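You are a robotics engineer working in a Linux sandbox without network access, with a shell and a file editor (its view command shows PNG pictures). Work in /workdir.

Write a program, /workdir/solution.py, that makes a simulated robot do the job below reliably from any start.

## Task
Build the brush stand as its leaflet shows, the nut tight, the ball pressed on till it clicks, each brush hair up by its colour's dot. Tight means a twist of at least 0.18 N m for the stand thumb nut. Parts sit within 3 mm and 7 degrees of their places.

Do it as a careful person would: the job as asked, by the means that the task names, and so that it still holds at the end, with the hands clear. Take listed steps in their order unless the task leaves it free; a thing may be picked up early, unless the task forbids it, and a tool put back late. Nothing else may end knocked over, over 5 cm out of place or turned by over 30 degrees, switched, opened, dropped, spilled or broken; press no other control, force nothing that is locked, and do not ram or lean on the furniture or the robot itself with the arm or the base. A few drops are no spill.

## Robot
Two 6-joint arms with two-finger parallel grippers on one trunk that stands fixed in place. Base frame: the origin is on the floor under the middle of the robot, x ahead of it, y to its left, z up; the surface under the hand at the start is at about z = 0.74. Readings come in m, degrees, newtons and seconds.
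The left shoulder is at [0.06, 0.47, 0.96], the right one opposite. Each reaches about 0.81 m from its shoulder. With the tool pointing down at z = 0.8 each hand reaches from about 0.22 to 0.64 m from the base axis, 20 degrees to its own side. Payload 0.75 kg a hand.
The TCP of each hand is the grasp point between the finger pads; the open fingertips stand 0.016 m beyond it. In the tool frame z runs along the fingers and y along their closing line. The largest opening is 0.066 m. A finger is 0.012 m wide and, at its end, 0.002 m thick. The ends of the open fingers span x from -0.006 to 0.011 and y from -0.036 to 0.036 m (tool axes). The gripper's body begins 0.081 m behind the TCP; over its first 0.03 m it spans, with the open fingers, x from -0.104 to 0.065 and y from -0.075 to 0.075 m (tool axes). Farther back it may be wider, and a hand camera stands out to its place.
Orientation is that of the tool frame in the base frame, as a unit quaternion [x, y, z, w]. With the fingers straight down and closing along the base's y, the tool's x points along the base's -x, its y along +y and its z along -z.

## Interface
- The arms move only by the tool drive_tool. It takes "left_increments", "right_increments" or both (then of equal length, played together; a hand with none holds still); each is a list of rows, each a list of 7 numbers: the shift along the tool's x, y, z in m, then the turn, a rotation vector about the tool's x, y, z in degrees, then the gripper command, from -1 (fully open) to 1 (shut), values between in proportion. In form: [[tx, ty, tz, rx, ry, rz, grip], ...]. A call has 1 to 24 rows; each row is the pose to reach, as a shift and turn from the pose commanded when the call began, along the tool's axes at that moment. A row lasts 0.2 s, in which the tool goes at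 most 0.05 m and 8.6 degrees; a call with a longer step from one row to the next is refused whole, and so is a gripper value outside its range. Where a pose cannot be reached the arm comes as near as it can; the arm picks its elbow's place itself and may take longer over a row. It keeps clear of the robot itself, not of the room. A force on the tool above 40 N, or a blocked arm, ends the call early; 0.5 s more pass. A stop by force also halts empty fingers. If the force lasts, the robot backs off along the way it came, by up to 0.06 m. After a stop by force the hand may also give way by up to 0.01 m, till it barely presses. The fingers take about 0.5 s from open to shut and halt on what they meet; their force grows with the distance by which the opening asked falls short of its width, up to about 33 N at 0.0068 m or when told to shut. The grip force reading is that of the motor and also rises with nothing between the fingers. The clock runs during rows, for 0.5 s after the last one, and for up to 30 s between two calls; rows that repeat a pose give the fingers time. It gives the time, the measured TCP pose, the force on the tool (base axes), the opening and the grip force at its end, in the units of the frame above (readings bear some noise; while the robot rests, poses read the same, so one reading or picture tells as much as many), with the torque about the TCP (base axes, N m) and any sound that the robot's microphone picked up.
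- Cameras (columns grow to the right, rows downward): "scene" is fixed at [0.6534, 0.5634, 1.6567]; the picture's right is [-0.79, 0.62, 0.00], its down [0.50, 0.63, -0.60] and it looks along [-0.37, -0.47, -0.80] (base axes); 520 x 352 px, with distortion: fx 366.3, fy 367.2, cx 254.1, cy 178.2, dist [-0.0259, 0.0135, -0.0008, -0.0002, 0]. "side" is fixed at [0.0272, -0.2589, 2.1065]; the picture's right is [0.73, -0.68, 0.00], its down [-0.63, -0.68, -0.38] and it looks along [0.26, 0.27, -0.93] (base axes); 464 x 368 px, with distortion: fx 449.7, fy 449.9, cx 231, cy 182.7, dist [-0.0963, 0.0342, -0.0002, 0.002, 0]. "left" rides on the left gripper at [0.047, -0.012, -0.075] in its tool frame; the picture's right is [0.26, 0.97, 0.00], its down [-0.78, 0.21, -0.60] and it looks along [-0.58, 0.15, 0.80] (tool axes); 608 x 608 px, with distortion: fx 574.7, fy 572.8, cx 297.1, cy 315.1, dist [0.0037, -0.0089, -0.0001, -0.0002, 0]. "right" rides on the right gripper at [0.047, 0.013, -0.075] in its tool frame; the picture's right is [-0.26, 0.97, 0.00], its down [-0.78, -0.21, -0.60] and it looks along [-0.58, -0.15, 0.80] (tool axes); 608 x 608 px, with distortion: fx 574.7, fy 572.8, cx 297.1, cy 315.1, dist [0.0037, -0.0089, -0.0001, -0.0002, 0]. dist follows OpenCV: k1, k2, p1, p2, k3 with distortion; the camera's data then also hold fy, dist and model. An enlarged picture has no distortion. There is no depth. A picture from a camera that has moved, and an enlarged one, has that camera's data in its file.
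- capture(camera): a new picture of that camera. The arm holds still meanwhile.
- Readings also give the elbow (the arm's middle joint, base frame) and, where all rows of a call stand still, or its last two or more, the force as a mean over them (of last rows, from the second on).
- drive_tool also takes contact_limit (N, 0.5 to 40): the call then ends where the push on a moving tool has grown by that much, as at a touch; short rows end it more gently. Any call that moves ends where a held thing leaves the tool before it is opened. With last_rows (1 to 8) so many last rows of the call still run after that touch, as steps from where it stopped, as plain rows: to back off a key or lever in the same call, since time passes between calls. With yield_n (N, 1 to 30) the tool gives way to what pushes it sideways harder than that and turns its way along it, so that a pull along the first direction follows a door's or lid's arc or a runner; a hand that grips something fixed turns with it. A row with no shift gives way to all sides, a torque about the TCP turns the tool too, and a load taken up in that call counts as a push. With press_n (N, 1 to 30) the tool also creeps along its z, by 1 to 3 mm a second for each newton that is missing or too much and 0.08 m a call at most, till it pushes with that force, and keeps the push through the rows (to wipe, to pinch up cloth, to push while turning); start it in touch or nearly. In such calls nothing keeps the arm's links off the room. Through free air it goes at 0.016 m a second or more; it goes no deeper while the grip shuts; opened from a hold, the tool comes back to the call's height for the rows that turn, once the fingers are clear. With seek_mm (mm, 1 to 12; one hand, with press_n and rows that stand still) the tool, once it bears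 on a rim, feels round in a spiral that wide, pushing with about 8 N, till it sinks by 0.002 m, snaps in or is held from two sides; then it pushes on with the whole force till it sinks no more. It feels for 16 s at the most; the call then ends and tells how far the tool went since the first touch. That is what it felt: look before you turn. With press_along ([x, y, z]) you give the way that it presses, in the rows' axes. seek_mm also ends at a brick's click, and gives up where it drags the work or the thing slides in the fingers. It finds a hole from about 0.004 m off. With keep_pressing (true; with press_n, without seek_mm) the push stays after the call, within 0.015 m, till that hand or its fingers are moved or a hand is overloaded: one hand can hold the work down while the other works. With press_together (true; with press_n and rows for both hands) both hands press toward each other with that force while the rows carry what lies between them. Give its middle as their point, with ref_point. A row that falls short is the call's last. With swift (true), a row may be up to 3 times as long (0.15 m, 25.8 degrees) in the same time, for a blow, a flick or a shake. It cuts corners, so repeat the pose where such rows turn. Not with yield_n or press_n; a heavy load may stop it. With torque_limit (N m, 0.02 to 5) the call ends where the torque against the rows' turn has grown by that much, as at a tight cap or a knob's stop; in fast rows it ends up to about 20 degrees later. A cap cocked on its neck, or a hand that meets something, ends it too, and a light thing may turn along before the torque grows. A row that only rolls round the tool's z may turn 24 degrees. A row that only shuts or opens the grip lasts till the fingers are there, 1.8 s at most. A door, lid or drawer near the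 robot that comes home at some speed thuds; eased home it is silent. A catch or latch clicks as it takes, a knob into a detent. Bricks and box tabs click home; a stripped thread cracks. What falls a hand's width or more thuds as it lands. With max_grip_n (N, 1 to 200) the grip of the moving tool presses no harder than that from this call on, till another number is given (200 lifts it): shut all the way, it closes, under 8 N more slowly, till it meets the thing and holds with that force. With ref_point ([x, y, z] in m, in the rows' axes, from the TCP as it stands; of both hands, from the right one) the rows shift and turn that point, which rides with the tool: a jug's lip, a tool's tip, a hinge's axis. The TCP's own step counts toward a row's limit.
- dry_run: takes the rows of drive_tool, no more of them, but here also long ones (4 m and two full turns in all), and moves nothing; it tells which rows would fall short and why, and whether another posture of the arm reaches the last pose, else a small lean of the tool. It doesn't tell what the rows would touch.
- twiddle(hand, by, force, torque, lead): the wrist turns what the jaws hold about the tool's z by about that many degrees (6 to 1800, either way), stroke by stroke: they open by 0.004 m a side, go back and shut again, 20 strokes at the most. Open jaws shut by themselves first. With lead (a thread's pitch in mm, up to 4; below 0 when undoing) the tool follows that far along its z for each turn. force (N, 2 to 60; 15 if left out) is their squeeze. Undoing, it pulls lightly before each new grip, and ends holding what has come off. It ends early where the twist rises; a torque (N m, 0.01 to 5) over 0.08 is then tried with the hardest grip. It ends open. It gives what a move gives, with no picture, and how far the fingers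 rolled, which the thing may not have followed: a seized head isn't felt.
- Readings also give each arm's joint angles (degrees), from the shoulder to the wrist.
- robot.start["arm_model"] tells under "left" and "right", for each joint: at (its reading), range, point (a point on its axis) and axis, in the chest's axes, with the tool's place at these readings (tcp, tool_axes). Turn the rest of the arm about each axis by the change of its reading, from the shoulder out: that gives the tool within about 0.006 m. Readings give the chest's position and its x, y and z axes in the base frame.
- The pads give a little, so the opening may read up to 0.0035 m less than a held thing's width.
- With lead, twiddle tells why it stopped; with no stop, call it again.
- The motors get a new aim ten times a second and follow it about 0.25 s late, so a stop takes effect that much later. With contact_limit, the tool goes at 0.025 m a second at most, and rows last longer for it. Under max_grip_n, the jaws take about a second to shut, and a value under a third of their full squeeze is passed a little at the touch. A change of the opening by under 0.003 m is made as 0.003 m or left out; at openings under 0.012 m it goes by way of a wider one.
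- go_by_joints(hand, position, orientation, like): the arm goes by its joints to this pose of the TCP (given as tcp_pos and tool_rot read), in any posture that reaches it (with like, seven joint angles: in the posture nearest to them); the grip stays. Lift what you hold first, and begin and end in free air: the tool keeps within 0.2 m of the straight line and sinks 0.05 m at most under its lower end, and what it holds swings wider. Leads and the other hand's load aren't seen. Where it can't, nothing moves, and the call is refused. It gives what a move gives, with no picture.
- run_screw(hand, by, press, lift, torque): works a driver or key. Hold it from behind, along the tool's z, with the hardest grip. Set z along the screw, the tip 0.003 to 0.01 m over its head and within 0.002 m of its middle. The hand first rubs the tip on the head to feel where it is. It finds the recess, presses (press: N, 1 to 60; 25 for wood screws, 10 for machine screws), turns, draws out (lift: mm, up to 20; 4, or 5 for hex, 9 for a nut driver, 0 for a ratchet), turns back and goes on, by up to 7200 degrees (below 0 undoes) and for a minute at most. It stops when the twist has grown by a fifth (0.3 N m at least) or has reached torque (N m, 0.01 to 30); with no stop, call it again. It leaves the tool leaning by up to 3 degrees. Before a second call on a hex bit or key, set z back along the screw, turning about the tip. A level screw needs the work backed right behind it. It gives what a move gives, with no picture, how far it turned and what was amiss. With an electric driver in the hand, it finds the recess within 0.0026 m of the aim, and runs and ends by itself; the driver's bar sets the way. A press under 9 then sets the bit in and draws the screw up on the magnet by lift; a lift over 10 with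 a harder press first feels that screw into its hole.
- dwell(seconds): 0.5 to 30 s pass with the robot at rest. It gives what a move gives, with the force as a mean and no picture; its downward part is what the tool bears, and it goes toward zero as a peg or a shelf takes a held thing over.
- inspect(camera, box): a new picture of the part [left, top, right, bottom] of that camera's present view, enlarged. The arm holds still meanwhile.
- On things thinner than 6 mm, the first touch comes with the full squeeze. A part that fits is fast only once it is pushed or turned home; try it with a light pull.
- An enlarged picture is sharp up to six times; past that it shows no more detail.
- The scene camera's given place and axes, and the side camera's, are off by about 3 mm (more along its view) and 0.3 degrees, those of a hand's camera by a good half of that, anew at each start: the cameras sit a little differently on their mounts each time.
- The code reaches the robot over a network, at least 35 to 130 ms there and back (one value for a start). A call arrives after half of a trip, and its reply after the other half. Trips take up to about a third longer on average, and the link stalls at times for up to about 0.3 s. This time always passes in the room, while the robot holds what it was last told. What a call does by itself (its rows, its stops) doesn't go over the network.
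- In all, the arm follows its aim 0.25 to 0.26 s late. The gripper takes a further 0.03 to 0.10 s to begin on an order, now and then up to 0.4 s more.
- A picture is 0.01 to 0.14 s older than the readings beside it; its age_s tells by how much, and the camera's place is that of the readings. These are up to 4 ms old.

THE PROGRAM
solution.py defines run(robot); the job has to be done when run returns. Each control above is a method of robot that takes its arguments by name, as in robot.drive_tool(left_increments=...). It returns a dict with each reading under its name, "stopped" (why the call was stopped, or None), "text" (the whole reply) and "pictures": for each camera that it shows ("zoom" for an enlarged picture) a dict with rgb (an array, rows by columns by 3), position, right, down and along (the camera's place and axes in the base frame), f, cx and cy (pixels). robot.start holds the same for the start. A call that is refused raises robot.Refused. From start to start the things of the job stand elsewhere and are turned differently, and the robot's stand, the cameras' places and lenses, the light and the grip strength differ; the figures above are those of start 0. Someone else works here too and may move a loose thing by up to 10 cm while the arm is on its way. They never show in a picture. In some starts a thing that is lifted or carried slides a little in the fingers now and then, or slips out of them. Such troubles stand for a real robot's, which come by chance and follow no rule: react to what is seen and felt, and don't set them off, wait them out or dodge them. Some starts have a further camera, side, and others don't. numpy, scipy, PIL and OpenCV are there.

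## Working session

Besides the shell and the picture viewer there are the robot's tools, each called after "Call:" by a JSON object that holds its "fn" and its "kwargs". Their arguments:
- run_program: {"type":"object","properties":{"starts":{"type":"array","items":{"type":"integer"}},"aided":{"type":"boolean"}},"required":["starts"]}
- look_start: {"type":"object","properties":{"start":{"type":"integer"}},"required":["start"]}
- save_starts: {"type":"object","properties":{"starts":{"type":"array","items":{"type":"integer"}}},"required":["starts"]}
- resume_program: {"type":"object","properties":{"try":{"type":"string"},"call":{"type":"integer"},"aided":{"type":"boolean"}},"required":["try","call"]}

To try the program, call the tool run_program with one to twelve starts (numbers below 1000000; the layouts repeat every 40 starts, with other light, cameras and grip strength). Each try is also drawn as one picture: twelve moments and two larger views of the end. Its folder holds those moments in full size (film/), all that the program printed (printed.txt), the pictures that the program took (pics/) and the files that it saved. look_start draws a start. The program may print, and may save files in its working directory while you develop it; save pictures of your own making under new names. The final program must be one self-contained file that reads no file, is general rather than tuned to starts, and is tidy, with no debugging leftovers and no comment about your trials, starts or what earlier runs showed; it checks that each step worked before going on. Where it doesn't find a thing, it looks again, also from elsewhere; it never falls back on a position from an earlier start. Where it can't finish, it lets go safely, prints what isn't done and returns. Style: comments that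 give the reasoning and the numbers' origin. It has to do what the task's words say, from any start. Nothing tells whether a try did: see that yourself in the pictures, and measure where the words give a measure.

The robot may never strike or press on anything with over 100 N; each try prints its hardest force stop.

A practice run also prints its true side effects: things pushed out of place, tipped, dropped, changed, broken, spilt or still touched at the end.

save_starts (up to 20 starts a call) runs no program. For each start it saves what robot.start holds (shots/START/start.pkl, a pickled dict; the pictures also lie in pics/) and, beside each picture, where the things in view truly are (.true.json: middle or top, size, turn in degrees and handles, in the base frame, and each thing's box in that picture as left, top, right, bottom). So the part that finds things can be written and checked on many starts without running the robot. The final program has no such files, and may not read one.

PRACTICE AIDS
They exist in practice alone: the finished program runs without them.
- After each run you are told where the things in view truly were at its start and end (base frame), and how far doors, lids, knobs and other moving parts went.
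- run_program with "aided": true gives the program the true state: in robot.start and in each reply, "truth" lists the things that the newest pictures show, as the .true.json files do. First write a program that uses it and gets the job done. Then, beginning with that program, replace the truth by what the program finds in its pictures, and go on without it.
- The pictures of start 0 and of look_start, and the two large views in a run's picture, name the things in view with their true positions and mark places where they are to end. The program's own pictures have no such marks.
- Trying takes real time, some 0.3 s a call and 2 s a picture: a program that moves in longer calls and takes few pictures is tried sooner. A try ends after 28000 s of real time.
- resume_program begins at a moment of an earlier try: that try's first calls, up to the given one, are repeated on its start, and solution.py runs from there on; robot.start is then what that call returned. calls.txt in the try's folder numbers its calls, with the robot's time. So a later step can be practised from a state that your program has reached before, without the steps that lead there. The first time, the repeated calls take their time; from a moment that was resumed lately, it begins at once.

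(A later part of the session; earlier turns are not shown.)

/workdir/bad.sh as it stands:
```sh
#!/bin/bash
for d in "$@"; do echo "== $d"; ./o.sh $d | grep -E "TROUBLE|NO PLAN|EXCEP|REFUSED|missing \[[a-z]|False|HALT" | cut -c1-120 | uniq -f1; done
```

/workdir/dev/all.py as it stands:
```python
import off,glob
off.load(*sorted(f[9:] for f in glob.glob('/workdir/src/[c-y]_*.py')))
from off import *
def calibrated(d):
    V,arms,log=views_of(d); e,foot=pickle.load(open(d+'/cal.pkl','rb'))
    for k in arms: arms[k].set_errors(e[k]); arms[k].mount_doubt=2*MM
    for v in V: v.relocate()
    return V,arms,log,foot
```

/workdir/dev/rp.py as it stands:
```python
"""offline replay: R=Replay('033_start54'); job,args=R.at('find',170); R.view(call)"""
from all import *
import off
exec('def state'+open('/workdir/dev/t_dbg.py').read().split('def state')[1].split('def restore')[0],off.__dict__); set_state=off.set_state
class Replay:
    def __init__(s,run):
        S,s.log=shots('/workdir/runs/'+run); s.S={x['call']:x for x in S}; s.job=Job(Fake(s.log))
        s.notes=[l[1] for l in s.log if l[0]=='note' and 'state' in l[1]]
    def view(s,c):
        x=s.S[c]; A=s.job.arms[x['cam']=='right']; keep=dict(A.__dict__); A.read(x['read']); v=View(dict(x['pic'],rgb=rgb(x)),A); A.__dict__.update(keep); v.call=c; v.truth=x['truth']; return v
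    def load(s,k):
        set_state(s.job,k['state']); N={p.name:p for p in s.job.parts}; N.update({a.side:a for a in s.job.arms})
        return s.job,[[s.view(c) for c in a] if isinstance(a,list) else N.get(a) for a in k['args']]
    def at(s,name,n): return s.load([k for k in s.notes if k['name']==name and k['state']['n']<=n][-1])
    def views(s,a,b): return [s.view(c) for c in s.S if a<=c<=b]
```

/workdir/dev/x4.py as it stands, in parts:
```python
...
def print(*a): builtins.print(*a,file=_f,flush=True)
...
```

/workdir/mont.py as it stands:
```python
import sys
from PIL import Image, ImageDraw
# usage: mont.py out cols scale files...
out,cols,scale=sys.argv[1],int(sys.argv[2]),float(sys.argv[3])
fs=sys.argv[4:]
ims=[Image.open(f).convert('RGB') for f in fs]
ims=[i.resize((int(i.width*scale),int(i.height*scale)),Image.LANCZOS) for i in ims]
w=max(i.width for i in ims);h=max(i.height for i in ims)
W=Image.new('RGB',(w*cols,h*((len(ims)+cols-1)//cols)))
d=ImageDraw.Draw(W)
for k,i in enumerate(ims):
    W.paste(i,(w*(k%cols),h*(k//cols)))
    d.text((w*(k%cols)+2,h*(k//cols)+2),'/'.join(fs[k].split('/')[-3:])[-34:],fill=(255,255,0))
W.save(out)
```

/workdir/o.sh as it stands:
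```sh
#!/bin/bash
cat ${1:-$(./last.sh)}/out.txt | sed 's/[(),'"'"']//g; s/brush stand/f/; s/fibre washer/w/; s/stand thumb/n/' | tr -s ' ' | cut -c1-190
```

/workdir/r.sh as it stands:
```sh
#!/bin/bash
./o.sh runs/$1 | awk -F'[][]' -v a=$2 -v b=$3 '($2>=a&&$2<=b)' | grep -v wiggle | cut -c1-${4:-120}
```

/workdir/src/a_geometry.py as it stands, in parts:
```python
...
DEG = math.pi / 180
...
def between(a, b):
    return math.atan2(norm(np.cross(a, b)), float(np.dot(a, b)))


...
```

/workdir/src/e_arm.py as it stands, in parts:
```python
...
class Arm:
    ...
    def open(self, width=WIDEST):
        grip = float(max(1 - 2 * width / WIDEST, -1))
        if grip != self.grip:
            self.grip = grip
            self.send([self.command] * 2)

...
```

Call:
{"fn": "run_program", "kwargs": {"starts": [221,234,235,236,237,238,239,257], "aided": true}}

```text
start 221: the program ran to its end; ended at 2024 s after 1201 calls; force stops 0; side effects: none; picture: runs/053_start221/film.png
truly, at the start (base frame, m): brush stand foot middle [0.418, 0.145, 0.825], turned -90.0 degrees; drip dish middle [0.312, 0.319, 0.76], turned -90.0 degrees; short sleeve middle [0.499, -0.054, 0.759], turned 41.0 degrees; socket disc middle [0.312, 0.509, 0.763], turned -111.0 degrees; long sleeve middle [0.199, 0.376, 0.751], turned -93.0 degrees; guide disc middle [0.473, 0.413, 0.761], turned 10.0 degrees; fibre washer middle [0.278, 0.189, 0.761], turned -90.0 degrees; red-handled brush middle [0.421, -0.083, 0.847], turned -90.0 degrees; orange-handled brush middle [0.331, -0.141, 0.847], turned -90.0 degrees; yellow-handled brush middle [0.42, -0.194, 0.847], turned -90.0 degrees; green-handled brush middle [0.331, -0.028, 0.847], turned -90.0 degrees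; blue-handled brush middle [0.331, -0.192, 0.847], turned -90.0 degrees; purple-handled brush middle [0.421, -0.028, 0.847], turned -90.0 degrees; black-handled brush middle [0.331, -0.084, 0.847], turned -90.0 degrees; white-handled brush middle [0.419, -0.138, 0.847], turned -90.0 degrees; stand thumb nut middle [0.296, 0.142, 0.759], turned -178.0 degrees
truly, at the end (base frame, m): brush stand foot middle [0.416, 0.145, 0.825], turned -90.0 degrees; drip dish middle [0.417, 0.145, 0.774], turned -180.0 degrees; short sleeve middle [0.417, 0.145, 0.789], turned -11.0 degrees; socket disc middle [0.416, 0.145, 0.807], turned 177.0 degrees; long sleeve middle [0.417, 0.145, 0.835], turned -60.0 degrees; guide disc middle [0.416, 0.145, 0.861], turned -93.0 degrees; fibre washer middle [0.417, 0.146, 0.871], turned 22.0 degrees; red-handled brush middle [0.454, 0.128, 0.894], turned 10.0 degrees; orange-handled brush middle [0.43, 0.108, 0.894], turned -21.0 degrees; yellow-handled brush middle [0.399, 0.109, 0.894], turned 30.0 degrees; green-handled brush middle [0.379, 0.131, 0.893], turned -39.0 degrees; blue-handled brush middle [0.381, 0.162, 0.893], turned -41.0 degrees; purple-handled brush middle [0.403, 0.183, 0.893], turned -41.0 degrees; black-handled brush middle [0.433, 0.18, 0.894], turned -25.0 degrees; white-handled brush middle [0.454, 0.159, 0.893], turned -160.0 degrees; stand thumb nut middle [0.416, 0.145, 0.88], turned 32.0 degrees
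0 undone

start 234: the program ran to its end; ended at 1882 s after 1197 calls; force stops 0; side effects: none; picture: runs/053_start234/film.png
truly, at the start (base frame, m): brush stand foot middle [0.523, 0.156, 0.825], turned -91.0 degrees; drip dish middle [0.422, 0.333, 0.76], turned -91.0 degrees; short sleeve middle [0.554, 0.028, 0.759], turned 173.0 degrees; socket disc middle [0.416, 0.502, 0.763], turned 11.0 degrees; long sleeve middle [0.543, 0.34, 0.769], turned -127.0 degrees; guide disc middle [0.605, 0.432, 0.761], turned -110.0 degrees; fibre washer middle [0.384, 0.204, 0.761], turned -91.0 degrees; red-handled brush middle [0.52, -0.072, 0.847], turned -91.0 degrees; orange-handled brush middle [0.429, -0.127, 0.847], turned -91.0 degrees; yellow-handled brush middle [0.516, -0.183, 0.847], turned -91.0 degrees; green-handled brush middle [0.431, -0.015, 0.847], turned -91.0 degrees; blue-handled brush middle [0.428, -0.179, 0.847], turned -91.0 degrees; purple-handled brush middle [0.521, -0.017, 0.847], turned -91.0 degrees; black-handled brush middle [0.43, -0.071, 0.847], turned -91.0 degrees; white-handled brush middle [0.517, -0.127, 0.847], turned -91.0 degrees; stand thumb nut middle [0.383, 0.139, 0.759], turned -91.0 degrees
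truly, at the end (base frame, m): brush stand foot middle [0.521, 0.155, 0.825], turned -92.0 degrees; drip dish middle [0.521, 0.155, 0.774], turned -93.0 degrees; socket disc middle [0.521, 0.156, 0.807], turned -93.0 degrees; long sleeve middle [0.521, 0.156, 0.835], turned -171.0 degrees; guide disc middle [0.521, 0.156, 0.861], turned 179.0 degrees; fibre washer middle [0.521, 0.156, 0.871], turned -117.0 degrees; red-handled brush middle [0.557, 0.139, 0.894], turned 19.0 degrees; orange-handled brush middle [0.535, 0.118, 0.894], turned -42.0 degrees; yellow-handled brush middle [0.506, 0.118, 0.894], turned -71.0 degrees; green-handled brush middle [0.484, 0.142, 0.894], turned -51.0 degrees; blue-handled brush middle [0.485, 0.172, 0.893], turned -52.0 degrees; purple-handled brush middle [0.507, 0.193, 0.893], turned -33.0 degrees; black-handled brush middle [0.537, 0.192, 0.893], turned -57.0 degrees; white-handled brush middle [0.558, 0.169, 0.893], turned -43.0 degrees; stand thumb nut middle [0.521, 0.155, 0.88], turned -165.0 degrees; ball knob middle [0.521, 0.155, 0.9], turned 152.0 degrees
0 undone

start 235: the program ran to its end; ended at 2071 s after 1318 calls; force stops 0; side effects: none; picture: runs/053_start235/film.png
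truly, at the start (base frame, m): brush stand foot middle [0.476, -0.073, 0.825], turned -91.0 degrees; drip dish middle [0.406, 0.084, 0.76], turned -166.0 degrees; short sleeve middle [0.528, 0.249, 0.759], turned -63.0 degrees; socket disc middle [0.335, 0.323, 0.763], turned -73.0 degrees; long sleeve middle [0.262, 0.225, 0.751], turned 89.0 degrees; guide disc middle [0.581, 0.131, 0.761], turned 88.0 degrees; fibre washer middle [0.336, -0.026, 0.761], turned -91.0 degrees; red-handled brush middle [0.476, -0.301, 0.847], turned -91.0 degrees; orange-handled brush middle [0.385, -0.357, 0.847], turned -91.0 degrees; yellow-handled brush middle [0.472, -0.412, 0.847], turned -91.0 degrees; green-handled brush middle [0.386, -0.245, 0.847], turned -91.0 degrees; blue-handled brush middle [0.384, -0.409, 0.847], turned -91.0 degrees; purple-handled brush middle [0.476, -0.246, 0.847], turned -91.0 degrees; black-handled brush middle [0.385, -0.3, 0.847], turned -91.0 degrees; white-handled brush middle [0.473, -0.356, 0.847], turned -91.0 degrees; stand thumb nut middle [0.356, -0.085, 0.759], turned -95.0 degrees
truly, at the end (base frame, m): brush stand foot middle [0.475, -0.073, 0.825], turned -91.0 degrees; drip dish middle [0.475, -0.073, 0.774], turned -180.0 degrees; short sleeve middle [0.475, -0.073, 0.789], turned -154.0 degrees; socket disc middle [0.476, -0.073, 0.807], turned 179.0 degrees; long sleeve middle [0.476, -0.074, 0.835], turned 87.0 degrees; guide disc middle [0.476, -0.073, 0.861], turned 90.0 degrees; fibre washer middle [0.476, -0.073, 0.871], turned -87.0 degrees; red-handled brush middle [0.513, -0.089, 0.893], turned -40.0 degrees; orange-handled brush middle [0.493, -0.11, 0.893], turned -41.0 degrees; yellow-handled brush middle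 [0.46, -0.11, 0.893], turned -21.0 degrees; green-handled brush middle [0.439, -0.088, 0.894], turned -42.0 degrees; blue-handled brush middle [0.439, -0.057, 0.894], turned -11.0 degrees; purple-handled brush middle [0.46, -0.036, 0.894], turned -21.0 degrees; black-handled brush middle [0.491, -0.036, 0.893], turned -62.0 degrees; white-handled brush middle [0.512, -0.058, 0.893], turned 141.0 degrees; stand thumb nut middle [0.475, -0.073, 0.88], turned 176.0 degrees
0 undone

start 236: the program ran to its end; ended at 2194 s after 1233 calls; force stops 0; side effects: none; picture: runs/053_start236/film.png
truly, at the start (base frame, m): brush stand foot middle [0.472, 0.03, 0.825], turned -89.0 degrees; drip dish middle [0.341, 0.2, 0.76], turned -65.0 degrees; short sleeve middle [0.509, -0.154, 0.759], turned -97.0 degrees; socket disc middle [0.323, 0.411, 0.763], turned 97.0 degrees; long sleeve middle [0.513, 0.144, 0.769], turned 105.0 degrees; guide disc middle [0.502, 0.303, 0.761], turned 78.0 degrees; fibre washer middle [0.331, 0.071, 0.761], turned -89.0 degrees; red-handled brush middle [0.48, -0.197, 0.847], turned -89.0 degrees; orange-handled brush middle [0.391, -0.258, 0.847], turned -89.0 degrees; yellow-handled brush middle [0.48, -0.309, 0.847], turned -89.0 degrees; green-handled brush middle [0.388, -0.145, 0.847], turned -89.0 degrees; blue-handled brush middle [0.392, -0.309, 0.847], turned -89.0 degrees; purple-handled brush middle [0.478, -0.143, 0.847], turned -89.0 degrees; black-handled brush middle [0.39, -0.201, 0.847], turned -89.0 degrees; white-handled brush middle [0.479, -0.253, 0.847], turned -89.0 degrees; stand thumb nut middle [0.333, 0.006, 0.759], turned -89.0 degrees
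truly, at the end (base frame, m): brush stand foot middle [0.472, 0.03, 0.825], turned -89.0 degrees; drip dish middle [0.473, 0.03, 0.774], turned 1.0 degrees; short sleeve middle [0.473, 0.029, 0.789], turned 6.0 degrees; socket disc middle [0.473, 0.03, 0.807], turned -88.0 degrees; long sleeve middle [0.473, 0.029, 0.835], turned 96.0 degrees; guide disc middle [0.472, 0.03, 0.861], turned 2.0 degrees; fibre washer middle [0.472, 0.029, 0.871], turned -152.0 degrees; red-handled brush middle [0.51, 0.015, 0.894], turned -150.0 degrees; orange-handled brush middle [0.49, -0.007, 0.893], turned -21.0 degrees; yellow-handled brush middle [0.459, -0.007, 0.893], turned -120.0 degrees; green-handled brush middle [0.436, 0.013, 0.893], turned -125.0 degrees; blue-handled brush middle [0.434, 0.042, 0.893], turned -139.0 degrees; purple-handled brush middle [0.456, 0.066, 0.893], turned 1.0 degrees; black-handled brush middle [0.486, 0.067, 0.894], turned -25.0 degrees; white-handled brush middle [0.509, 0.047, 0.894], turned -163.0 degrees; stand thumb nut middle [0.472, 0.03, 0.88], turned -163.0 degrees
0 undone

start 237: the program ran to its end; ended at 2172 s after 1315 calls; force stops 0; side effects: none; picture: runs/053_start237/film.png
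truly, at the start (base frame, m): brush stand foot middle [0.467, 0.027, 0.825], turned -90.0 degrees; drip dish middle [0.398, 0.177, 0.76], turned 92.0 degrees; short sleeve middle [0.548, 0.318, 0.759], turned -175.0 degrees; socket disc middle [0.38, 0.417, 0.763], turned -140.0 degrees; long sleeve middle [0.286, 0.111, 0.769], turned 93.0 degrees; guide disc middle [0.542, 0.239, 0.761], turned -177.0 degrees; fibre washer middle [0.327, 0.072, 0.761], turned -90.0 degrees; red-handled brush middle [0.47, -0.202, 0.847], turned -90.0 degrees; orange-handled brush middle [0.38, -0.258, 0.847], turned -90.0 degrees; yellow-handled brush middle [0.468, -0.312, 0.847], turned -90.0 degrees; green-handled brush middle [0.379, -0.146, 0.847], turned -90.0 degrees; blue-handled brush middle [0.38, -0.31, 0.847], turned -90.0 degrees; purple-handled brush middle [0.47, -0.146, 0.847], turned -90.0 degrees; black-handled brush middle [0.38, -0.202, 0.847], turned -90.0 degrees; white-handled brush middle [0.468, -0.256, 0.847], turned -90.0 degrees; stand thumb nut middle [0.327, 0.007, 0.759], turned -90.0 degrees
truly, at the end (base frame, m): brush stand foot middle [0.467, 0.026, 0.825], turned -88.0 degrees; drip dish middle [0.466, 0.026, 0.774], turned 92.0 degrees; short sleeve middle [0.467, 0.025, 0.789], turned 177.0 degrees; socket disc middle [0.467, 0.026, 0.807], turned 93.0 degrees; long sleeve middle [0.467, 0.026, 0.835], turned 164.0 degrees; guide disc middle [0.467, 0.026, 0.861], turned -176.0 degrees; fibre washer middle [0.466, 0.025, 0.871], turned -131.0 degrees; red-handled brush middle [0.504, 0.013, 0.893], turned -39.0 degrees; orange-handled brush middle [0.484, -0.01, 0.893], turned -29.0 degrees; yellow-handled brush middle [0.456, -0.012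, 0.894], turned -120.0 degrees; green-handled brush middle [0.431, 0.009, 0.893], turned -129.0 degrees; blue-handled brush middle [0.428, 0.037, 0.893], turned -124.0 degrees; purple-handled brush middle [0.449, 0.062, 0.893], turned -1.0 degrees; black-handled brush middle [0.478, 0.065, 0.894], turned -19.0 degrees; white-handled brush middle [0.503, 0.044, 0.893], turned -179.0 degrees; stand thumb nut middle [0.467, 0.026, 0.88], turned -165.0 degrees
0 undone

start 238: the program ran to its end; ended at 2081 s after 1263 calls; force stops 0; side effects: none; picture: runs/053_start238/film.png
truly, at the start (base frame, m): brush stand foot middle [0.475, 0.103, 0.825], turned -90.0 degrees; drip dish middle [0.37, 0.278, 0.76], turned -90.0 degrees; short sleeve middle [0.58, 0.172, 0.759], turned -119.0 degrees; socket disc middle [0.339, 0.514, 0.761], turned 122.0 degrees; long sleeve middle [0.244, 0.069, 0.751], turned 97.0 degrees; guide disc middle [0.54, 0.338, 0.761], turned -36.0 degrees; fibre washer middle [0.335, 0.148, 0.761], turned -90.0 degrees; red-handled brush middle [0.478, -0.124, 0.847], turned -90.0 degrees; orange-handled brush middle [0.388, -0.182, 0.847], turned -90.0 degrees; yellow-handled brush middle [0.476, -0.236, 0.847], turned -90.0 degrees; green-handled brush middle [0.388, -0.07, 0.847], turned -90.0 degrees; blue-handled brush middle [0.388, -0.234, 0.847], turned -90.0 degrees; purple-handled brush middle [0.478, -0.07, 0.847], turned -90.0 degrees; black-handled brush middle [0.388, -0.126, 0.847], turned -90.0 degrees; white-handled brush middle [0.476, -0.18, 0.847], turned -90.0 degrees; stand thumb nut middle [0.361, 0.191, 0.759], turned 44.0 degrees
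truly, at the end (base frame, m): brush stand foot middle [0.474, 0.103, 0.825], turned -90.0 degrees; drip dish middle [0.474, 0.102, 0.774], turned -91.0 degrees; short sleeve middle [0.474, 0.101, 0.789], turned -141.0 degrees; socket disc middle [0.474, 0.103, 0.807], turned -1.0 degrees; long sleeve middle [0.474, 0.103, 0.835], turned -171.0 degrees; guide disc middle [0.474, 0.102, 0.861], turned -90.0 degrees; fibre washer middle [0.474, 0.103, 0.871], turned -138.0 degrees; red-handled brush middle [0.511, 0.087, 0.894], turned -114.0 degrees; orange-handled brush middle [0.491, 0.067, 0.894], turned -30.0 degrees; yellow-handled brush middle [0.458, 0.065, 0.894], turned -149.0 degrees; green-handled brush middle [0.437, 0.087, 0.894], turned -160.0 degrees; blue-handled brush middle [0.437, 0.119, 0.893], turned -23.0 degrees; purple-handled brush middle [0.457, 0.138, 0.894], turned -42.0 degrees; black-handled brush middle [0.489, 0.14, 0.893], turned -31.0 degrees; white-handled brush middle [0.511, 0.118, 0.893], turned -175.0 degrees; stand thumb nut middle [0.474, 0.103, 0.88], turned -14.0 degrees
0 undone

start 239: the program ran to its end; ended at 2140 s after 1279 calls; force stops 0; side effects: none; picture: runs/053_start239/film.png
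truly, at the start (base frame, m): brush stand foot middle [0.465, 0.06, 0.825], turned -90.0 degrees; drip dish middle [0.359, 0.217, 0.76], turned -179.0 degrees; short sleeve middle [0.564, -0.076, 0.759], turned -179.0 degrees; socket disc middle [0.36, 0.459, 0.763], turned -172.0 degrees; long sleeve middle [0.586, -0.022, 0.769], turned -96.0 degrees; guide disc middle [0.504, 0.406, 0.761], turned 126.0 degrees; fibre washer middle [0.325, 0.105, 0.761], turned -90.0 degrees; red-handled brush middle [0.467, -0.167, 0.847], turned -90.0 degrees; orange-handled brush middle [0.377, -0.225, 0.847], turned -90.0 degrees; yellow-handled brush middle [0.465, -0.279, 0.847], turned -90.0 degrees; green-handled brush middle [0.377, -0.113, 0.847], turned -90.0 degrees; blue-handled brush middle [0.377, -0.277, 0.847], turned -90.0 degrees; purple-handled brush middle [0.467, -0.113, 0.847], turned -90.0 degrees; black-handled brush middle [0.377, -0.169, 0.847], turned -90.0 degrees; white-handled brush middle [0.465, -0.223, 0.847], turned -90.0 degrees; stand thumb nut middle [0.325, 0.04, 0.759], turned -90.0 degrees
truly, at the end (base frame, m): brush stand foot middle [0.462, 0.059, 0.825], turned -91.0 degrees; drip dish middle [0.462, 0.059, 0.774], turned 179.0 degrees; short sleeve middle [0.462, 0.058, 0.789], turned 178.0 degrees; socket disc middle [0.462, 0.059, 0.807], turned -1.0 degrees; long sleeve middle [0.462, 0.06, 0.835], turned -67.0 degrees; guide disc middle [0.462, 0.059, 0.861], turned 0.0 degrees; fibre washer middle [0.462, 0.06, 0.871], turned -129.0 degrees; red-handled brush middle [0.499, 0.044, 0.894], turned -160.0 degrees; orange-handled brush middle [0.477, 0.022, 0.894], turned -19.0 degrees; yellow-handled brush middle [0.447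, 0.023, 0.894], turned -141.0 degrees; green-handled brush middle [0.425, 0.045, 0.894], turned -141.0 degrees; blue-handled brush middle [0.425, 0.075, 0.893], turned -31.0 degrees; purple-handled brush middle [0.445, 0.097, 0.893], turned -42.0 degrees; black-handled brush middle [0.478, 0.097, 0.893], turned -41.0 degrees; white-handled brush middle [0.499, 0.074, 0.893], turned -179.0 degrees; stand thumb nut middle [0.462, 0.059, 0.88], turned 92.0 degrees
0 undone

start 257: the program ran to its end; ended at 1908 s after 1122 calls; force stops 0; side effects: none; picture: runs/053_start257/film.png
truly, at the start (base frame, m): brush stand foot middle [0.465, -0.04, 0.825], turned -90.0 degrees; drip dish middle [0.36, 0.135, 0.76], turned -90.0 degrees; short sleeve middle [0.467, 0.307, 0.759], turned -138.0 degrees; socket disc middle [0.316, 0.32, 0.763], turned -122.0 degrees; long sleeve middle [0.522, 0.281, 0.769], turned -111.0 degrees; guide disc middle [0.495, 0.2, 0.761], turned -90.0 degrees; fibre washer middle [0.325, 0.005, 0.761], turned -90.0 degrees; red-handled brush middle [0.467, -0.267, 0.847], turned -90.0 degrees; orange-handled brush middle [0.377, -0.325, 0.847], turned -90.0 degrees; yellow-handled brush middle [0.465, -0.379, 0.847], turned -90.0 degrees; green-handled brush middle [0.377, -0.213, 0.847], turned -90.0 degrees; blue-handled brush middle [0.377, -0.377, 0.847], turned -90.0 degrees; purple-handled brush middle [0.467, -0.213, 0.847], turned -90.0 degrees; black-handled brush middle [0.377, -0.269, 0.847], turned -90.0 degrees; white-handled brush middle [0.465, -0.323, 0.847], turned -90.0 degrees; stand thumb nut middle [0.334, -0.05, 0.759], turned -99.0 degrees
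truly, at the end (base frame, m): brush stand foot middle [0.465, -0.04, 0.825], turned -90.0 degrees; drip dish middle [0.465, -0.04, 0.774], turned 179.0 degrees; short sleeve middle [0.465, -0.041, 0.789], turned 141.0 degrees; socket disc middle [0.465, -0.04, 0.807], turned 90.0 degrees; long sleeve middle [0.465, -0.041, 0.835], turned 139.0 degrees; guide disc middle [0.465, -0.04, 0.861], turned -180.0 degrees; fibre washer middle [0.465, -0.04, 0.871], turned -73.0 degrees; red-handled brush middle [0.502, -0.053, 0.894], turned -170.0 degrees; orange-handled brush middle [0.481, -0.077, 0.894], turned -80.0 degrees; yellow-handled brush middle [0.45, -0.078, 0.894], turned -101.0 degrees; green-handled brush middle [0.429, -0.055, 0.893], turned -120.0 degrees; blue-handled brush middle [0.428, -0.025, 0.893], turned -119.0 degrees; purple-handled brush middle [0.45, -0.003, 0.893], turned -11.0 degrees; black-handled brush middle [0.479, -0.003, 0.893], turned -37.0 degrees; white-handled brush middle [0.502, -0.025, 0.893], turned -160.0 degrees; stand thumb nut middle [0.465, -0.04, 0.88], turned 164.0 degrees
0 undone
```

```bash
cd /workdir; ./bad.sh runs/053_* 2>&1 | cut -c1-200 | grep -v "PLAN.*brush.*HALT"; grep -H "holes" runs/053_*/out.txt | sed 's/err \[[^]]*\]//g; s/runs.053_start//; s/.out.txt//' | cut -c1-150
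```

```text
== runs/053_start221
[232] PLAN long sleeve left slant 50 shallow floor 19 strain 0.1 0.3 crowd 2.5 0.0 HALT [0.263 0.09 ] lean 0 cpu 15
[822] confirm ball False 0.23 lean 74 at [-44 -104 7] cpu 3
== runs/053_start234
[981] TROUBLE in measure : the red brush is not where it should be [0.36 0.35]
== runs/053_start235
[364] lower False 8 calls 18.2 [1.5 1.4]
[366] TROUBLE in hover : the washer has swivelled in the fingers [0.42 0.33 0.27]
[394] TROUBLE in lower : something holds the right arm back []
[395] TROUBLE in put_down : there is no place for the washer []
== runs/053_start236
[348] lower False 13 calls 6.2 [ 1.3 -1.6]
[784] PLAN ball left slant 150 strain 0.3 0.3 crowd 2.0 0.0 HALT [0.325 0.009] lean 104 cpu 18
[819] PLAN ball right slant 60 strain 0.3 0.1 crowd 2.1 1.6 HALT [ 0.33 -0.181] lean 0 cpu 3
[1026] TROUBLE in measure : the red brush is not where it should be [0.4 0.4]
== runs/053_start237
[95] TROUBLE in pick : stopped in row 6 left hand: the held thing left the tool; the commanded pose is now the measured 
[118] TROUBLE in pick : stopped in row 7 left hand: the held thing left the tool; the commanded pose is now the measured
[894] PLAN ball left slant -60 strain 0.2 0.1 crowd 0.0 0.0 HALT [0.327 0.115] lean 49 cpu 11
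[923] PLAN ball left slant -30 strain 0.2 0.2 crowd 0.0 0.0 HALT [0.319 0.115] lean 0 cpu 3
== runs/053_start238
[77] PLAN long sleeve left slant 60 strain 0.1 0.1 crowd 0.1 0.5 HALT [0.329 0.024] lean 0 cpu 12
[233] PLAN long sleeve left slant -50 strain 0.3 0.2 crowd 0.0 0.7 HALT [0.33 0.234] lean 0 cpu 12
[986] TROUBLE in measure : the red brush is not where it should be [0.26 0.27]
[1024] lower False 7 calls 33.7 [ -30.9 -155.4]
== runs/053_start239
[314] lower False 13 calls 3.5 [ 1.3 -0.9]
[867] PLAN ball left slant -30 strain 0.2 0.2 crowd 0.0 0.0 HALT [0.318 0.147] lean 0 cpu 3
[870] TROUBLE in approach : the ball has been moved [1.0 0.95]
[880] PLAN ball left slant 50 strain 0.2 0.0 crowd 0.0 0.0 HALT [0.408 0.162] lean 0 cpu 2
[1069] TROUBLE in measure : the red brush is not where it should be [0.4 0.4]
== runs/053_start257
[85] confirm drip dish False 0.17 err [37.0 -72.9 10.4] lean 178 yaw 3.1/T0-3 cpu 2
[915] TROUBLE in measure : the red brush is not where it should be [0.28 0.28]
221:[744] holes [' lean 0 yaw -2.7/T0,-3', ' lean 0 yaw -3.2/T0,-4'] 0.5
221:[779] holes [' lean 0 yaw 2.2/T0,1', ' lean 0 yaw 4.9/T0,4'] 0.6
221:[814] holes [' lean 0 yaw -2.6/T0,-3', ' lean 0 yaw -3.5/T0,-4'] 0.5
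221:[892] holes [' lean 0 yaw -2.3/T0,-3', ' lean 0 yaw -3.1/T0,-4'] 0.5
221:[1185] holes [' lean 0 yaw -2.1/T0,-3', ' lean 0 yaw -2.6/T0,-3'] 0.6
234:[722] holes [' lean 0 yaw -4.5/T0,-5', ' lean 0 yaw -5.1/T0,-6'] -1.4
234:[757] holes [' lean 0 yaw -2.3/T0,-3', ' lean 0 yaw -1.2/T0,-2'] -1.4
234:[814] holes [' lean 0 yaw -2.3/T0,-3', ' lean 0 yaw -1.3/T0,-2'] -1.4
234:[1188] holes [' lean 0 yaw -2.0/T0,-3', ' lean 0 yaw -0.9/T0,-1'] -1.3
235:[414] holes [' lean 0 yaw -0.0/T0,-1', ' lean 0 yaw -1.2/T0,-2'] 0.0
235:[920] holes [' lean 0 yaw -3.5/T0,-4', ' lean 0 yaw -4.0/T0,-5'] -0.5
235:[959] holes [' lean 0 yaw -0.6/T0,-1', ' lean 0 yaw 1.0/T0,0'] -0.4
235:[1014] holes [' lean 0 yaw -0.6/T0,-1', ' lean 0 yaw 0.9/T0,0'] -0.5
235:[1309] holes [' lean 0 yaw -0.2/T0,-1', ' lean 0 yaw 0.8/T0,0'] -0.5
236:[741] holes [' lean 0 yaw -1.6/T0,-2', ' lean 0 yaw -2.1/T0,-2'] 1.6
236:[776] holes [' lean 0 yaw 1.6/T0,1', ' lean 0 yaw 2.8/T0,2'] 1.6
236:[904] holes [' lean 0 yaw 1.6/T0,1', ' lean 0 yaw 2.8/T0,2'] 1.6
236:[1225] holes [' lean 0 yaw 2.0/T0,2', ' lean 0 yaw 2.9/T0,2'] 1.6
237:[780] holes [' lean 0 yaw -3.3/T0,-3', ' lean 0 yaw -3.8/T0,-4'] -0.2
237:[817] holes [' lean 0 yaw -2.3/T0,-2', ' lean 0 yaw -2.4/T0,-2'] 0.2
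237:[850] holes [' lean 0 yaw -0.1/T0,0', ' lean 0 yaw 1.3/T0,1'] 0.2
237:[999] holes [' lean 0 yaw 2.1/T0,2', ' lean 0 yaw 3.9/T0,4'] 1.8
237:[1307] holes [' lean 0 yaw 2.6/T0,3', ' lean 0 yaw 3.9/T0,4'] 1.8
238:[760] holes [' lean 0 yaw -3.8/T0,-3', ' lean 0 yaw -4.3/T0,-4'] -0.7
238:[795] holes [' lean 0 yaw -1.3/T0,-1', ' lean 0 yaw 0.0/T0,0'] -0.7
238:[856] holes [' lean 0 yaw -1.4/T0,-1', ' lean 0 yaw 0.1/T0,0'] -0.7
238:[1254] holes [' lean 0 yaw -1.4/T0,-1', ' lean 0 yaw -0.2/T0,0'] -0.7
239:[794] holes [' lean 0 yaw -4.2/T0,-4', ' lean 0 yaw -4.7/T0,-4'] -1.1
239:[829] holes [' lean 0 yaw -1.5/T0,-1', ' lean 0 yaw -0.0/T0,0'] -1.1
239:[954] holes [' lean 0 yaw -1.5/T0,-1', ' lean 0 yaw 0.0/T0,0'] -1.1
239:[1270] holes [' lean 0 yaw -1.4/T0,-1', ' lean 0 yaw -0.2/T0,0'] -1.0
257:[710] holes [' lean 0 yaw -3.5/T0,-4', ' lean 0 yaw -4.0/T0,-4'] -0.5
257:[749] holes [' lean 0 yaw -0.7/T0,-1', ' lean 0 yaw 0.2/T0,0'] -0.4
257:[807] holes [' lean 0 yaw -0.7/T0,-1', ' lean 0 yaw 0.1/T0,0'] -0.5
257:[1113] holes [' lean 0 yaw -0.4/T0,0', ' lean 0 yaw 0.4/T0,0'] -0.5
```

```bash
cd /workdir && ./r.sh 053_start221 660 815 | grep -v measure; ./r.sh 053_start257 890 935; ./r.sh 053_start235 340 470; python mont.py /tmp/m.png 4 0.62 runs/053_start{234,238,239,257}/dbg_*BAD.jpg
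```

```text
[660] stroke 0.09
[668] stroke 0.08
[676] stroke 0.07
[684] stroke 0.09
[692] stroke 0.18
[700] stroke 0.14
[708] stroke 0.21
[716] stroke 0.25
[724] stroke 0.33
[732] stroke 0.32
[734] DONE tighten
[744] locate_stand 0.57 [410.16 151.92]
[744] holes [err [0.0 0.0 0.5] lean 0 yaw -2.7/T0-3 err [0.0 0.0 1.0] lean 0 yaw -3.2/T0-4] 0.5
[757] stroke -0.22
[761] stroke -0.18
[765] stroke -0.33
[779] locate_stand 0.70 [410.13 152.04]
[779] holes [err [1.0 0.0 0.5] lean 0 yaw 2.2/T01 err [0.0 0.0 1.0] lean 0 yaw 4.9/T04] 0.6
[792] stroke 0.31
[796] stroke 0.36
[800] stroke 0.41
[814] locate_stand 0.58 [410.35 151.95]
[814] holes [err [0.0 0.0 0.5] lean 0 yaw -2.6/T0-3 err [0.0 0.0 1.0] lean 0 yaw -3.5/T0-4] 0.5
[814] DONE true_up
[890] picked 8.6 [25.1]
[894] watch 0.99/143 [ 0.1 -0.2 -0.2] [ 0. 0.2 -0. ] err [-0.4 0.7 -0.2] lean 0/T180
[894] stand 0.64/731 [ 0.4 -0.4 -0.9]
[896] home_in 1 [-0.1 0.2 0. ]
[898] watch 0.91/154 [ 0.3 -0.1 -0.3] [-0. 0.1 0. ] err [-0.2 0.2 0.1] lean 0/T180
[898] stand 0.64/714 [ 0.4 -0.3 -0.9]
[906] lower True 8 calls -1.4 [-0.3 -0.4]
[910] measure 0.91/186 err [-0.8 -0.2 0.3] lean 0/T180 h -0.7
[910] DONE fit purple brush
[910] PLAN red brush right slant 35 strain 0.3 0.1 crowd 0.0 0.0 cpu 1
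[915] TROUBLE in measure : the red brush is not where it should be [0.28 0.28]
[917] DONE recover
[925] confirm red brush True 0.98 err [0.4 0.2 0.6] lean 0/T180 cpu 2
[925] PLAN red brush right slant 35 strain 0.3 0.1 crowd 0.2 0.0 cpu 1
[929] measure 0.85/86 err [2.0 -0.9 -0.0] lean 0/T180 h -47.0
[932] measure 0.88/182 err [2.1 -0.9 -0.0] lean 0/T180 h -47.0
[935] picked 8.8 [25.0]
[343] measure 1.00/90 err [-0.2 -1.5 0.6] lean 0/T0 h -110.9
[346] measure 0.99/180 err [-0.2 -1.4 0.6] lean 0/T0 h -110.9
[349] picked 20.7 [21.0]
[351] watch 0.93/56 [-0.2 -0.3 -0.3] [ 0.1 0.2 -0.1] err [0.5 -0.1 0.1] lean 0/T0
[351] stand 0.70/253 [-0.3 -0. 0.2]
[355] home_in 2 [ 0.1 -0.2 -0.7]
[356] watch 1.00/56 [0.2 0.2 0.3] [ 0.1 -0. -0.3] err [0.4 -0.7 0.1] lean 0/T0
[356] stand 0.71/224 [-0.4 0.1 -0.1]
[364] lower False 8 calls 18.2 [1.5 1.4]
[366] watch 0.67/48 SLID [-1.2 -0.1 -1.1] [-0.5 44.6 0.9] err [3.1 1.4 -2.6] lean 45/T40
[366] TROUBLE in hover : the washer has swivelled in the fingers [0.42 0.33 0.27]
[373] watch 0.67/52 SLID [ 4.6 -0.9 1.8] [-0.1 2.9 1.1] err [1.1 1.3 -3.9] lean 3/T4
[375] home_in 1 [ 1.4 0.1 -0.8]
[376] watch 0.75/55 SLID [-2.2 -1.3 -1.9] [0. 0.2 0.2] err [2.4 -0.1 -0.9] lean 0/T7
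[392] home_in 8 [-0.4 -1.3 -2.2]
[393] watch 0.75/58 [ 0.2 -0.5 -0.5] [ 0. -0.1 0.7] err [2.8 -0.1 -1.3] lean 1/T8
[394] TROUBLE in lower : something holds the right arm back []
[395] TROUBLE in put_down : there is no place for the washer []
[396] TROUBLE in put_down : there is no place for the washer []
[397] STOPPED drive_tool stopped in row 1 right hand: the force on the tool changed by as much as was asked; the command
[399] DONE recover
[414] locate_stand 0.58 [480.08 -66.51]
[414] holes [err [0.0 0.0 0.5] lean 0 yaw -0.0/T0-1 err [0.0 0.0 0.0] lean 0 yaw -1.2/T0-2] 0.0
[424] confirm washer True 0.97 err [-0.1 -1.5 0.8] lean 0/T0 cpu 2
[424] PLAN washer right slant 18 shallow strain 0.0 0.0 crowd 0.0 0.0 cpu 2
[430] measure 0.99/91 err [-0.6 -0.8 0.5] lean 0/T0 h -119.0
[433] measure 0.98/180 err [-0.7 -0.7 0.6] lean 0/T0 h -118.9
[437] picked 20.4 [20.5]
[439] watch 0.94/70 [ 0.5 -0.2 -0.3] [-0.3 -0.2 0.7] err [0.1 -0.5 -0.1] lean 0/T0
[439] stand 0.69/218 [-0.1 -0.2 0.1]
[449] home_in 5 [-0.3 -0.4 -1.5]
[450] watch 0.95/70 [ 0. 0.1 -0.3] [ 0.1 0.2 -0.1] err [0.1 0.1 0.3] lean 0/T0
[450] stand 0.74/210 [-0.2 -0. 0. ]
[454] lower True 4 calls -2.3 [ 0.6 -0.2]
[457] measure 0.94/77 err [0.4 -0.7 0.4] lean 0/T0 h -0.1
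[457] DONE fit washer
[465] confirm thumb nut True 0.81 err [-0.2 -1.2 0.3] lean 0/T0 cpu 3
[465] PLAN thumb nut right slant 18 strain 0.0 0.0 crowd 0.0 0.0 cpu 0
[468] measure 0.94/135 err [-0.1 -1.4 0.2] lean 0/T0 h -121.8
```

View /tmp/m.png

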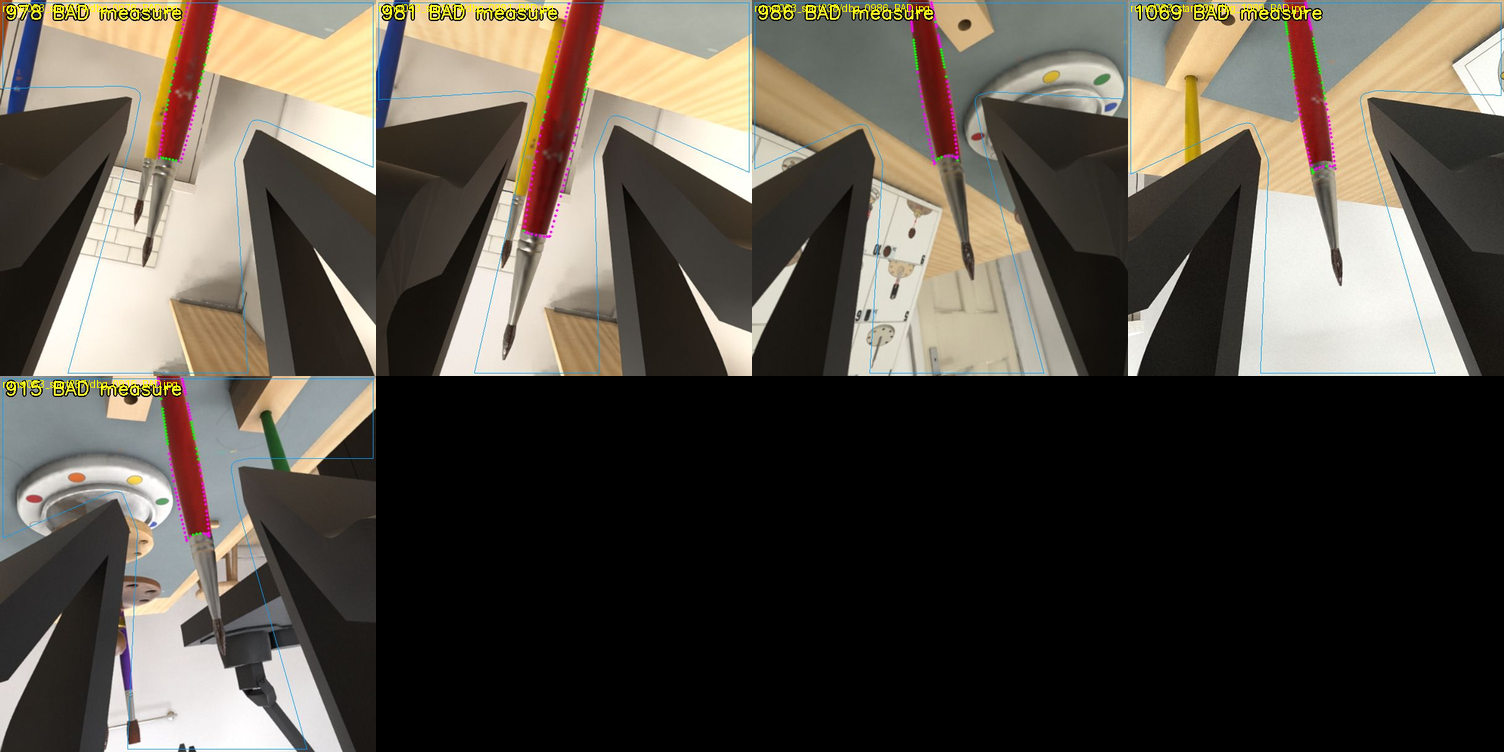

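```bash
cd /workdir && cat > /tmp/a.py <<'E'
from rp import *
import glob,gc,pickle
for f in sorted(glob.glob('/workdir/runs/05[23]_start*/log.pkl')):
    log=pickle.load(open(f,'rb')); N=[l[1] for l in log if l[0]=='note' and 'state' in l[1]]
    k=[k for k in N if k['name']=='fit'][0]
    print(f.split('/')[-2],[None if p['frame'] is None else round(between(p['frame'][:3,2],Z)/DEG,1) for p in k['state']['parts'][8:]])
    del log,N; gc.collect()
E
./py /tmp/a.py; grep -c "brush is not where" runs/04[5-8]*/out.txt | grep -v ":0"; grep -h -A2 "PLAN red brush" runs/05[23]*/out.txt | grep measure | cut -c1-60 | head -40
```

```text
052_start152 [0.1, 1.6, 1.8, 1.8, 1.6, 0.2, 1.7, 1.3]
052_start153 [0.1, 1.5, 1.8, 1.8, 1.6, 0.2, 1.9, 1.4]
052_start181 [0.1, 1.6, 1.8, 2.0, 1.7, 0.3, 1.7, 1.3]
052_start185 [0.0, 1.5, 1.8, 1.8, 1.6, 0.8, 1.9, 1.4]
052_start186 [0.2, 1.4, 1.8, 1.8, 1.9, 0.2, 1.8, 1.3]
052_start188 [0.0, 1.4, 1.8, 1.8, 1.8, 0.1, 1.8, 1.3]
052_start189 [0.0, 1.7, 1.8, 1.9, 1.6, 0.3, 1.6, 2.0]
052_start190 [0.1, 1.4, 1.8, 1.6, 1.7, 0.3, 1.7, 1.3]
053_start221 [0.1, 1.7, 1.8, 1.9, 1.7, 0.3, 1.8, 1.4]
053_start234 [0.1, 1.5, 1.7, 1.8, 1.7, 0.2, 1.7, 1.4]
053_start235 [0.1, 2.0, 1.7, 1.9, 1.7, 0.2, 2.0, 1.3]
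053_start236 [0.1, 1.6, 1.9, 1.9, 1.7, 0.5, 1.8, 1.4]
053_start237 [0.0, 1.6, 1.8, 2.0, 1.7, 0.3, 1.7, 1.8]
053_start238 [0.1, 1.8, 1.7, 2.1, 1.6, 0.4, 1.8, 1.4]
053_start239 [0.0, 1.6, 1.8, 2.0, 1.6, 0.2, 1.8, 1.3]
053_start257 [0.2, 1.6, 1.9, 1.8, 1.7, 0.3, 1.9, 1.2]
runs/046_start120/out.txt:1
runs/046_start121/out.txt:1
runs/046_start122/out.txt:1
runs/046_start127/out.txt:2
runs/047_start133/out.txt:1
[999]   measure 0.85/95 err [-0.2, 0.7, -0.0] lean 1/T178 h 
[1002]   measure 0.95/191 err [-0.3, 0.7, -0.0] lean 1/T178 
[1047]   measure 1.00/81 err [-0.4, 0.6, -0.1] lean 0/T180 h
[1050]   measure 0.99/170 err [-0.6, 0.8, -0.1] lean 0/T180 
[999]   measure 0.85/96 err [1.2, -2.3, -0.0] lean 1/T180 h 
[1002]   measure 0.94/191 err [-0.9, 0.1, -0.1] lean 1/T180 
[1211]   measure 0.85/95 err [-0.6, 0.5, -0.0] lean 1/T180 h
[1214]   measure 0.95/197 err [-0.7, 0.4, -0.0] lean 1/T180 
[1300]   measure 0.96/83 err [0.2, -0.1, 0.2] lean 6/T174 h 
[1303]   measure 0.95/174 err [-0.3, -0.3, 0.3] lean 6/T174 
[976]   measure 0.44/95 err [-0.3, 1.5, 0.1] lean 1/T180 h -
[979]   measure 0.45/191 err [-0.4, 1.9, -0.0] lean 1/T180 h
[1035]   measure 0.42/96 err [-1.4, 1.1, -0.0] lean 1/T180 h
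[1038]   measure 0.54/198 err [-2.3, 0.4, -0.1] lean 1/T180 
[1076]   measure 0.97/79 err [-3.0, -0.0, -0.0] lean 1/T179 
[1079]   measure 0.99/171 err [-3.1, 0.1, -0.0] lean 1/T179 
[1356]   measure 0.98/101 err [0.3, 0.8, -0.0] lean 2/T178 h
[1359]   measure 0.97/207 err [0.4, 0.8, -0.1] lean 2/T178 h
[1410]   measure 0.97/77 err [0.4, -1.8, -0.2] lean 6/T174 h
[1413]   measure 0.98/172 err [0.6, -2.4, -0.4] lean 6/T174 
[1367]   measure 0.89/85 err [-3.5, -1.2, -0.0] lean 2/T178 
[1370]   measure 0.87/180 err [-3.5, -1.1, -0.1] lean 2/T178
[999]   measure 0.98/96 err [2.3, -1.1, -0.0] lean 1/T178 h 
[1002]   measure 0.97/195 err [2.0, -0.8, -0.1] lean 1/T178 
[978]   measure 0.46/70 err [1.9, 1.3, -0.1] lean 1/T180 h -
[981] TROUBLE in measure : the red brush is not where it sho
[1002]   measure 1.00/75 err [1.3, 0.5, -0.1] lean 0/T180 h 
[1005]   measure 1.00/160 err [1.2, 0.6, -0.0] lean 0/T180 h
[1091]   measure 0.63/91 err [-0.1, -0.3, -0.0] lean 1/T178 
[1094]   measure 0.98/187 err [0.7, -0.1, -0.1] lean 2/T178 
[1026] TROUBLE in measure : the red brush is not where it sh
[1041]   measure 0.98/90 err [1.5, -0.8, -0.0] lean 0/T180 h
[1044]   measure 0.98/187 err [1.6, -0.8, -0.0] lean 0/T180 
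[1113]   measure 0.91/81 err [-0.5, 0.1, -0.1] lean 2/T178 h
[1116]   measure 0.93/174 err [-0.8, -0.0, -0.1] lean 2/T178
[986] TROUBLE in measure : the red brush is not where it sho
[1000]   measure 0.91/106 err [-1.9, 0.7, -0.0] lean 0/T180 
[1003]   measure 0.88/223 err [-2.0, 0.7, -0.0] lean 0/T180 
[1058]   measure 0.99/72 err [-1.7, 1.9, -0.0] lean 3/T177 h
[1061]   measure 0.99/156 err [-1.8, 1.8, -0.1] lean 3/T177 
```

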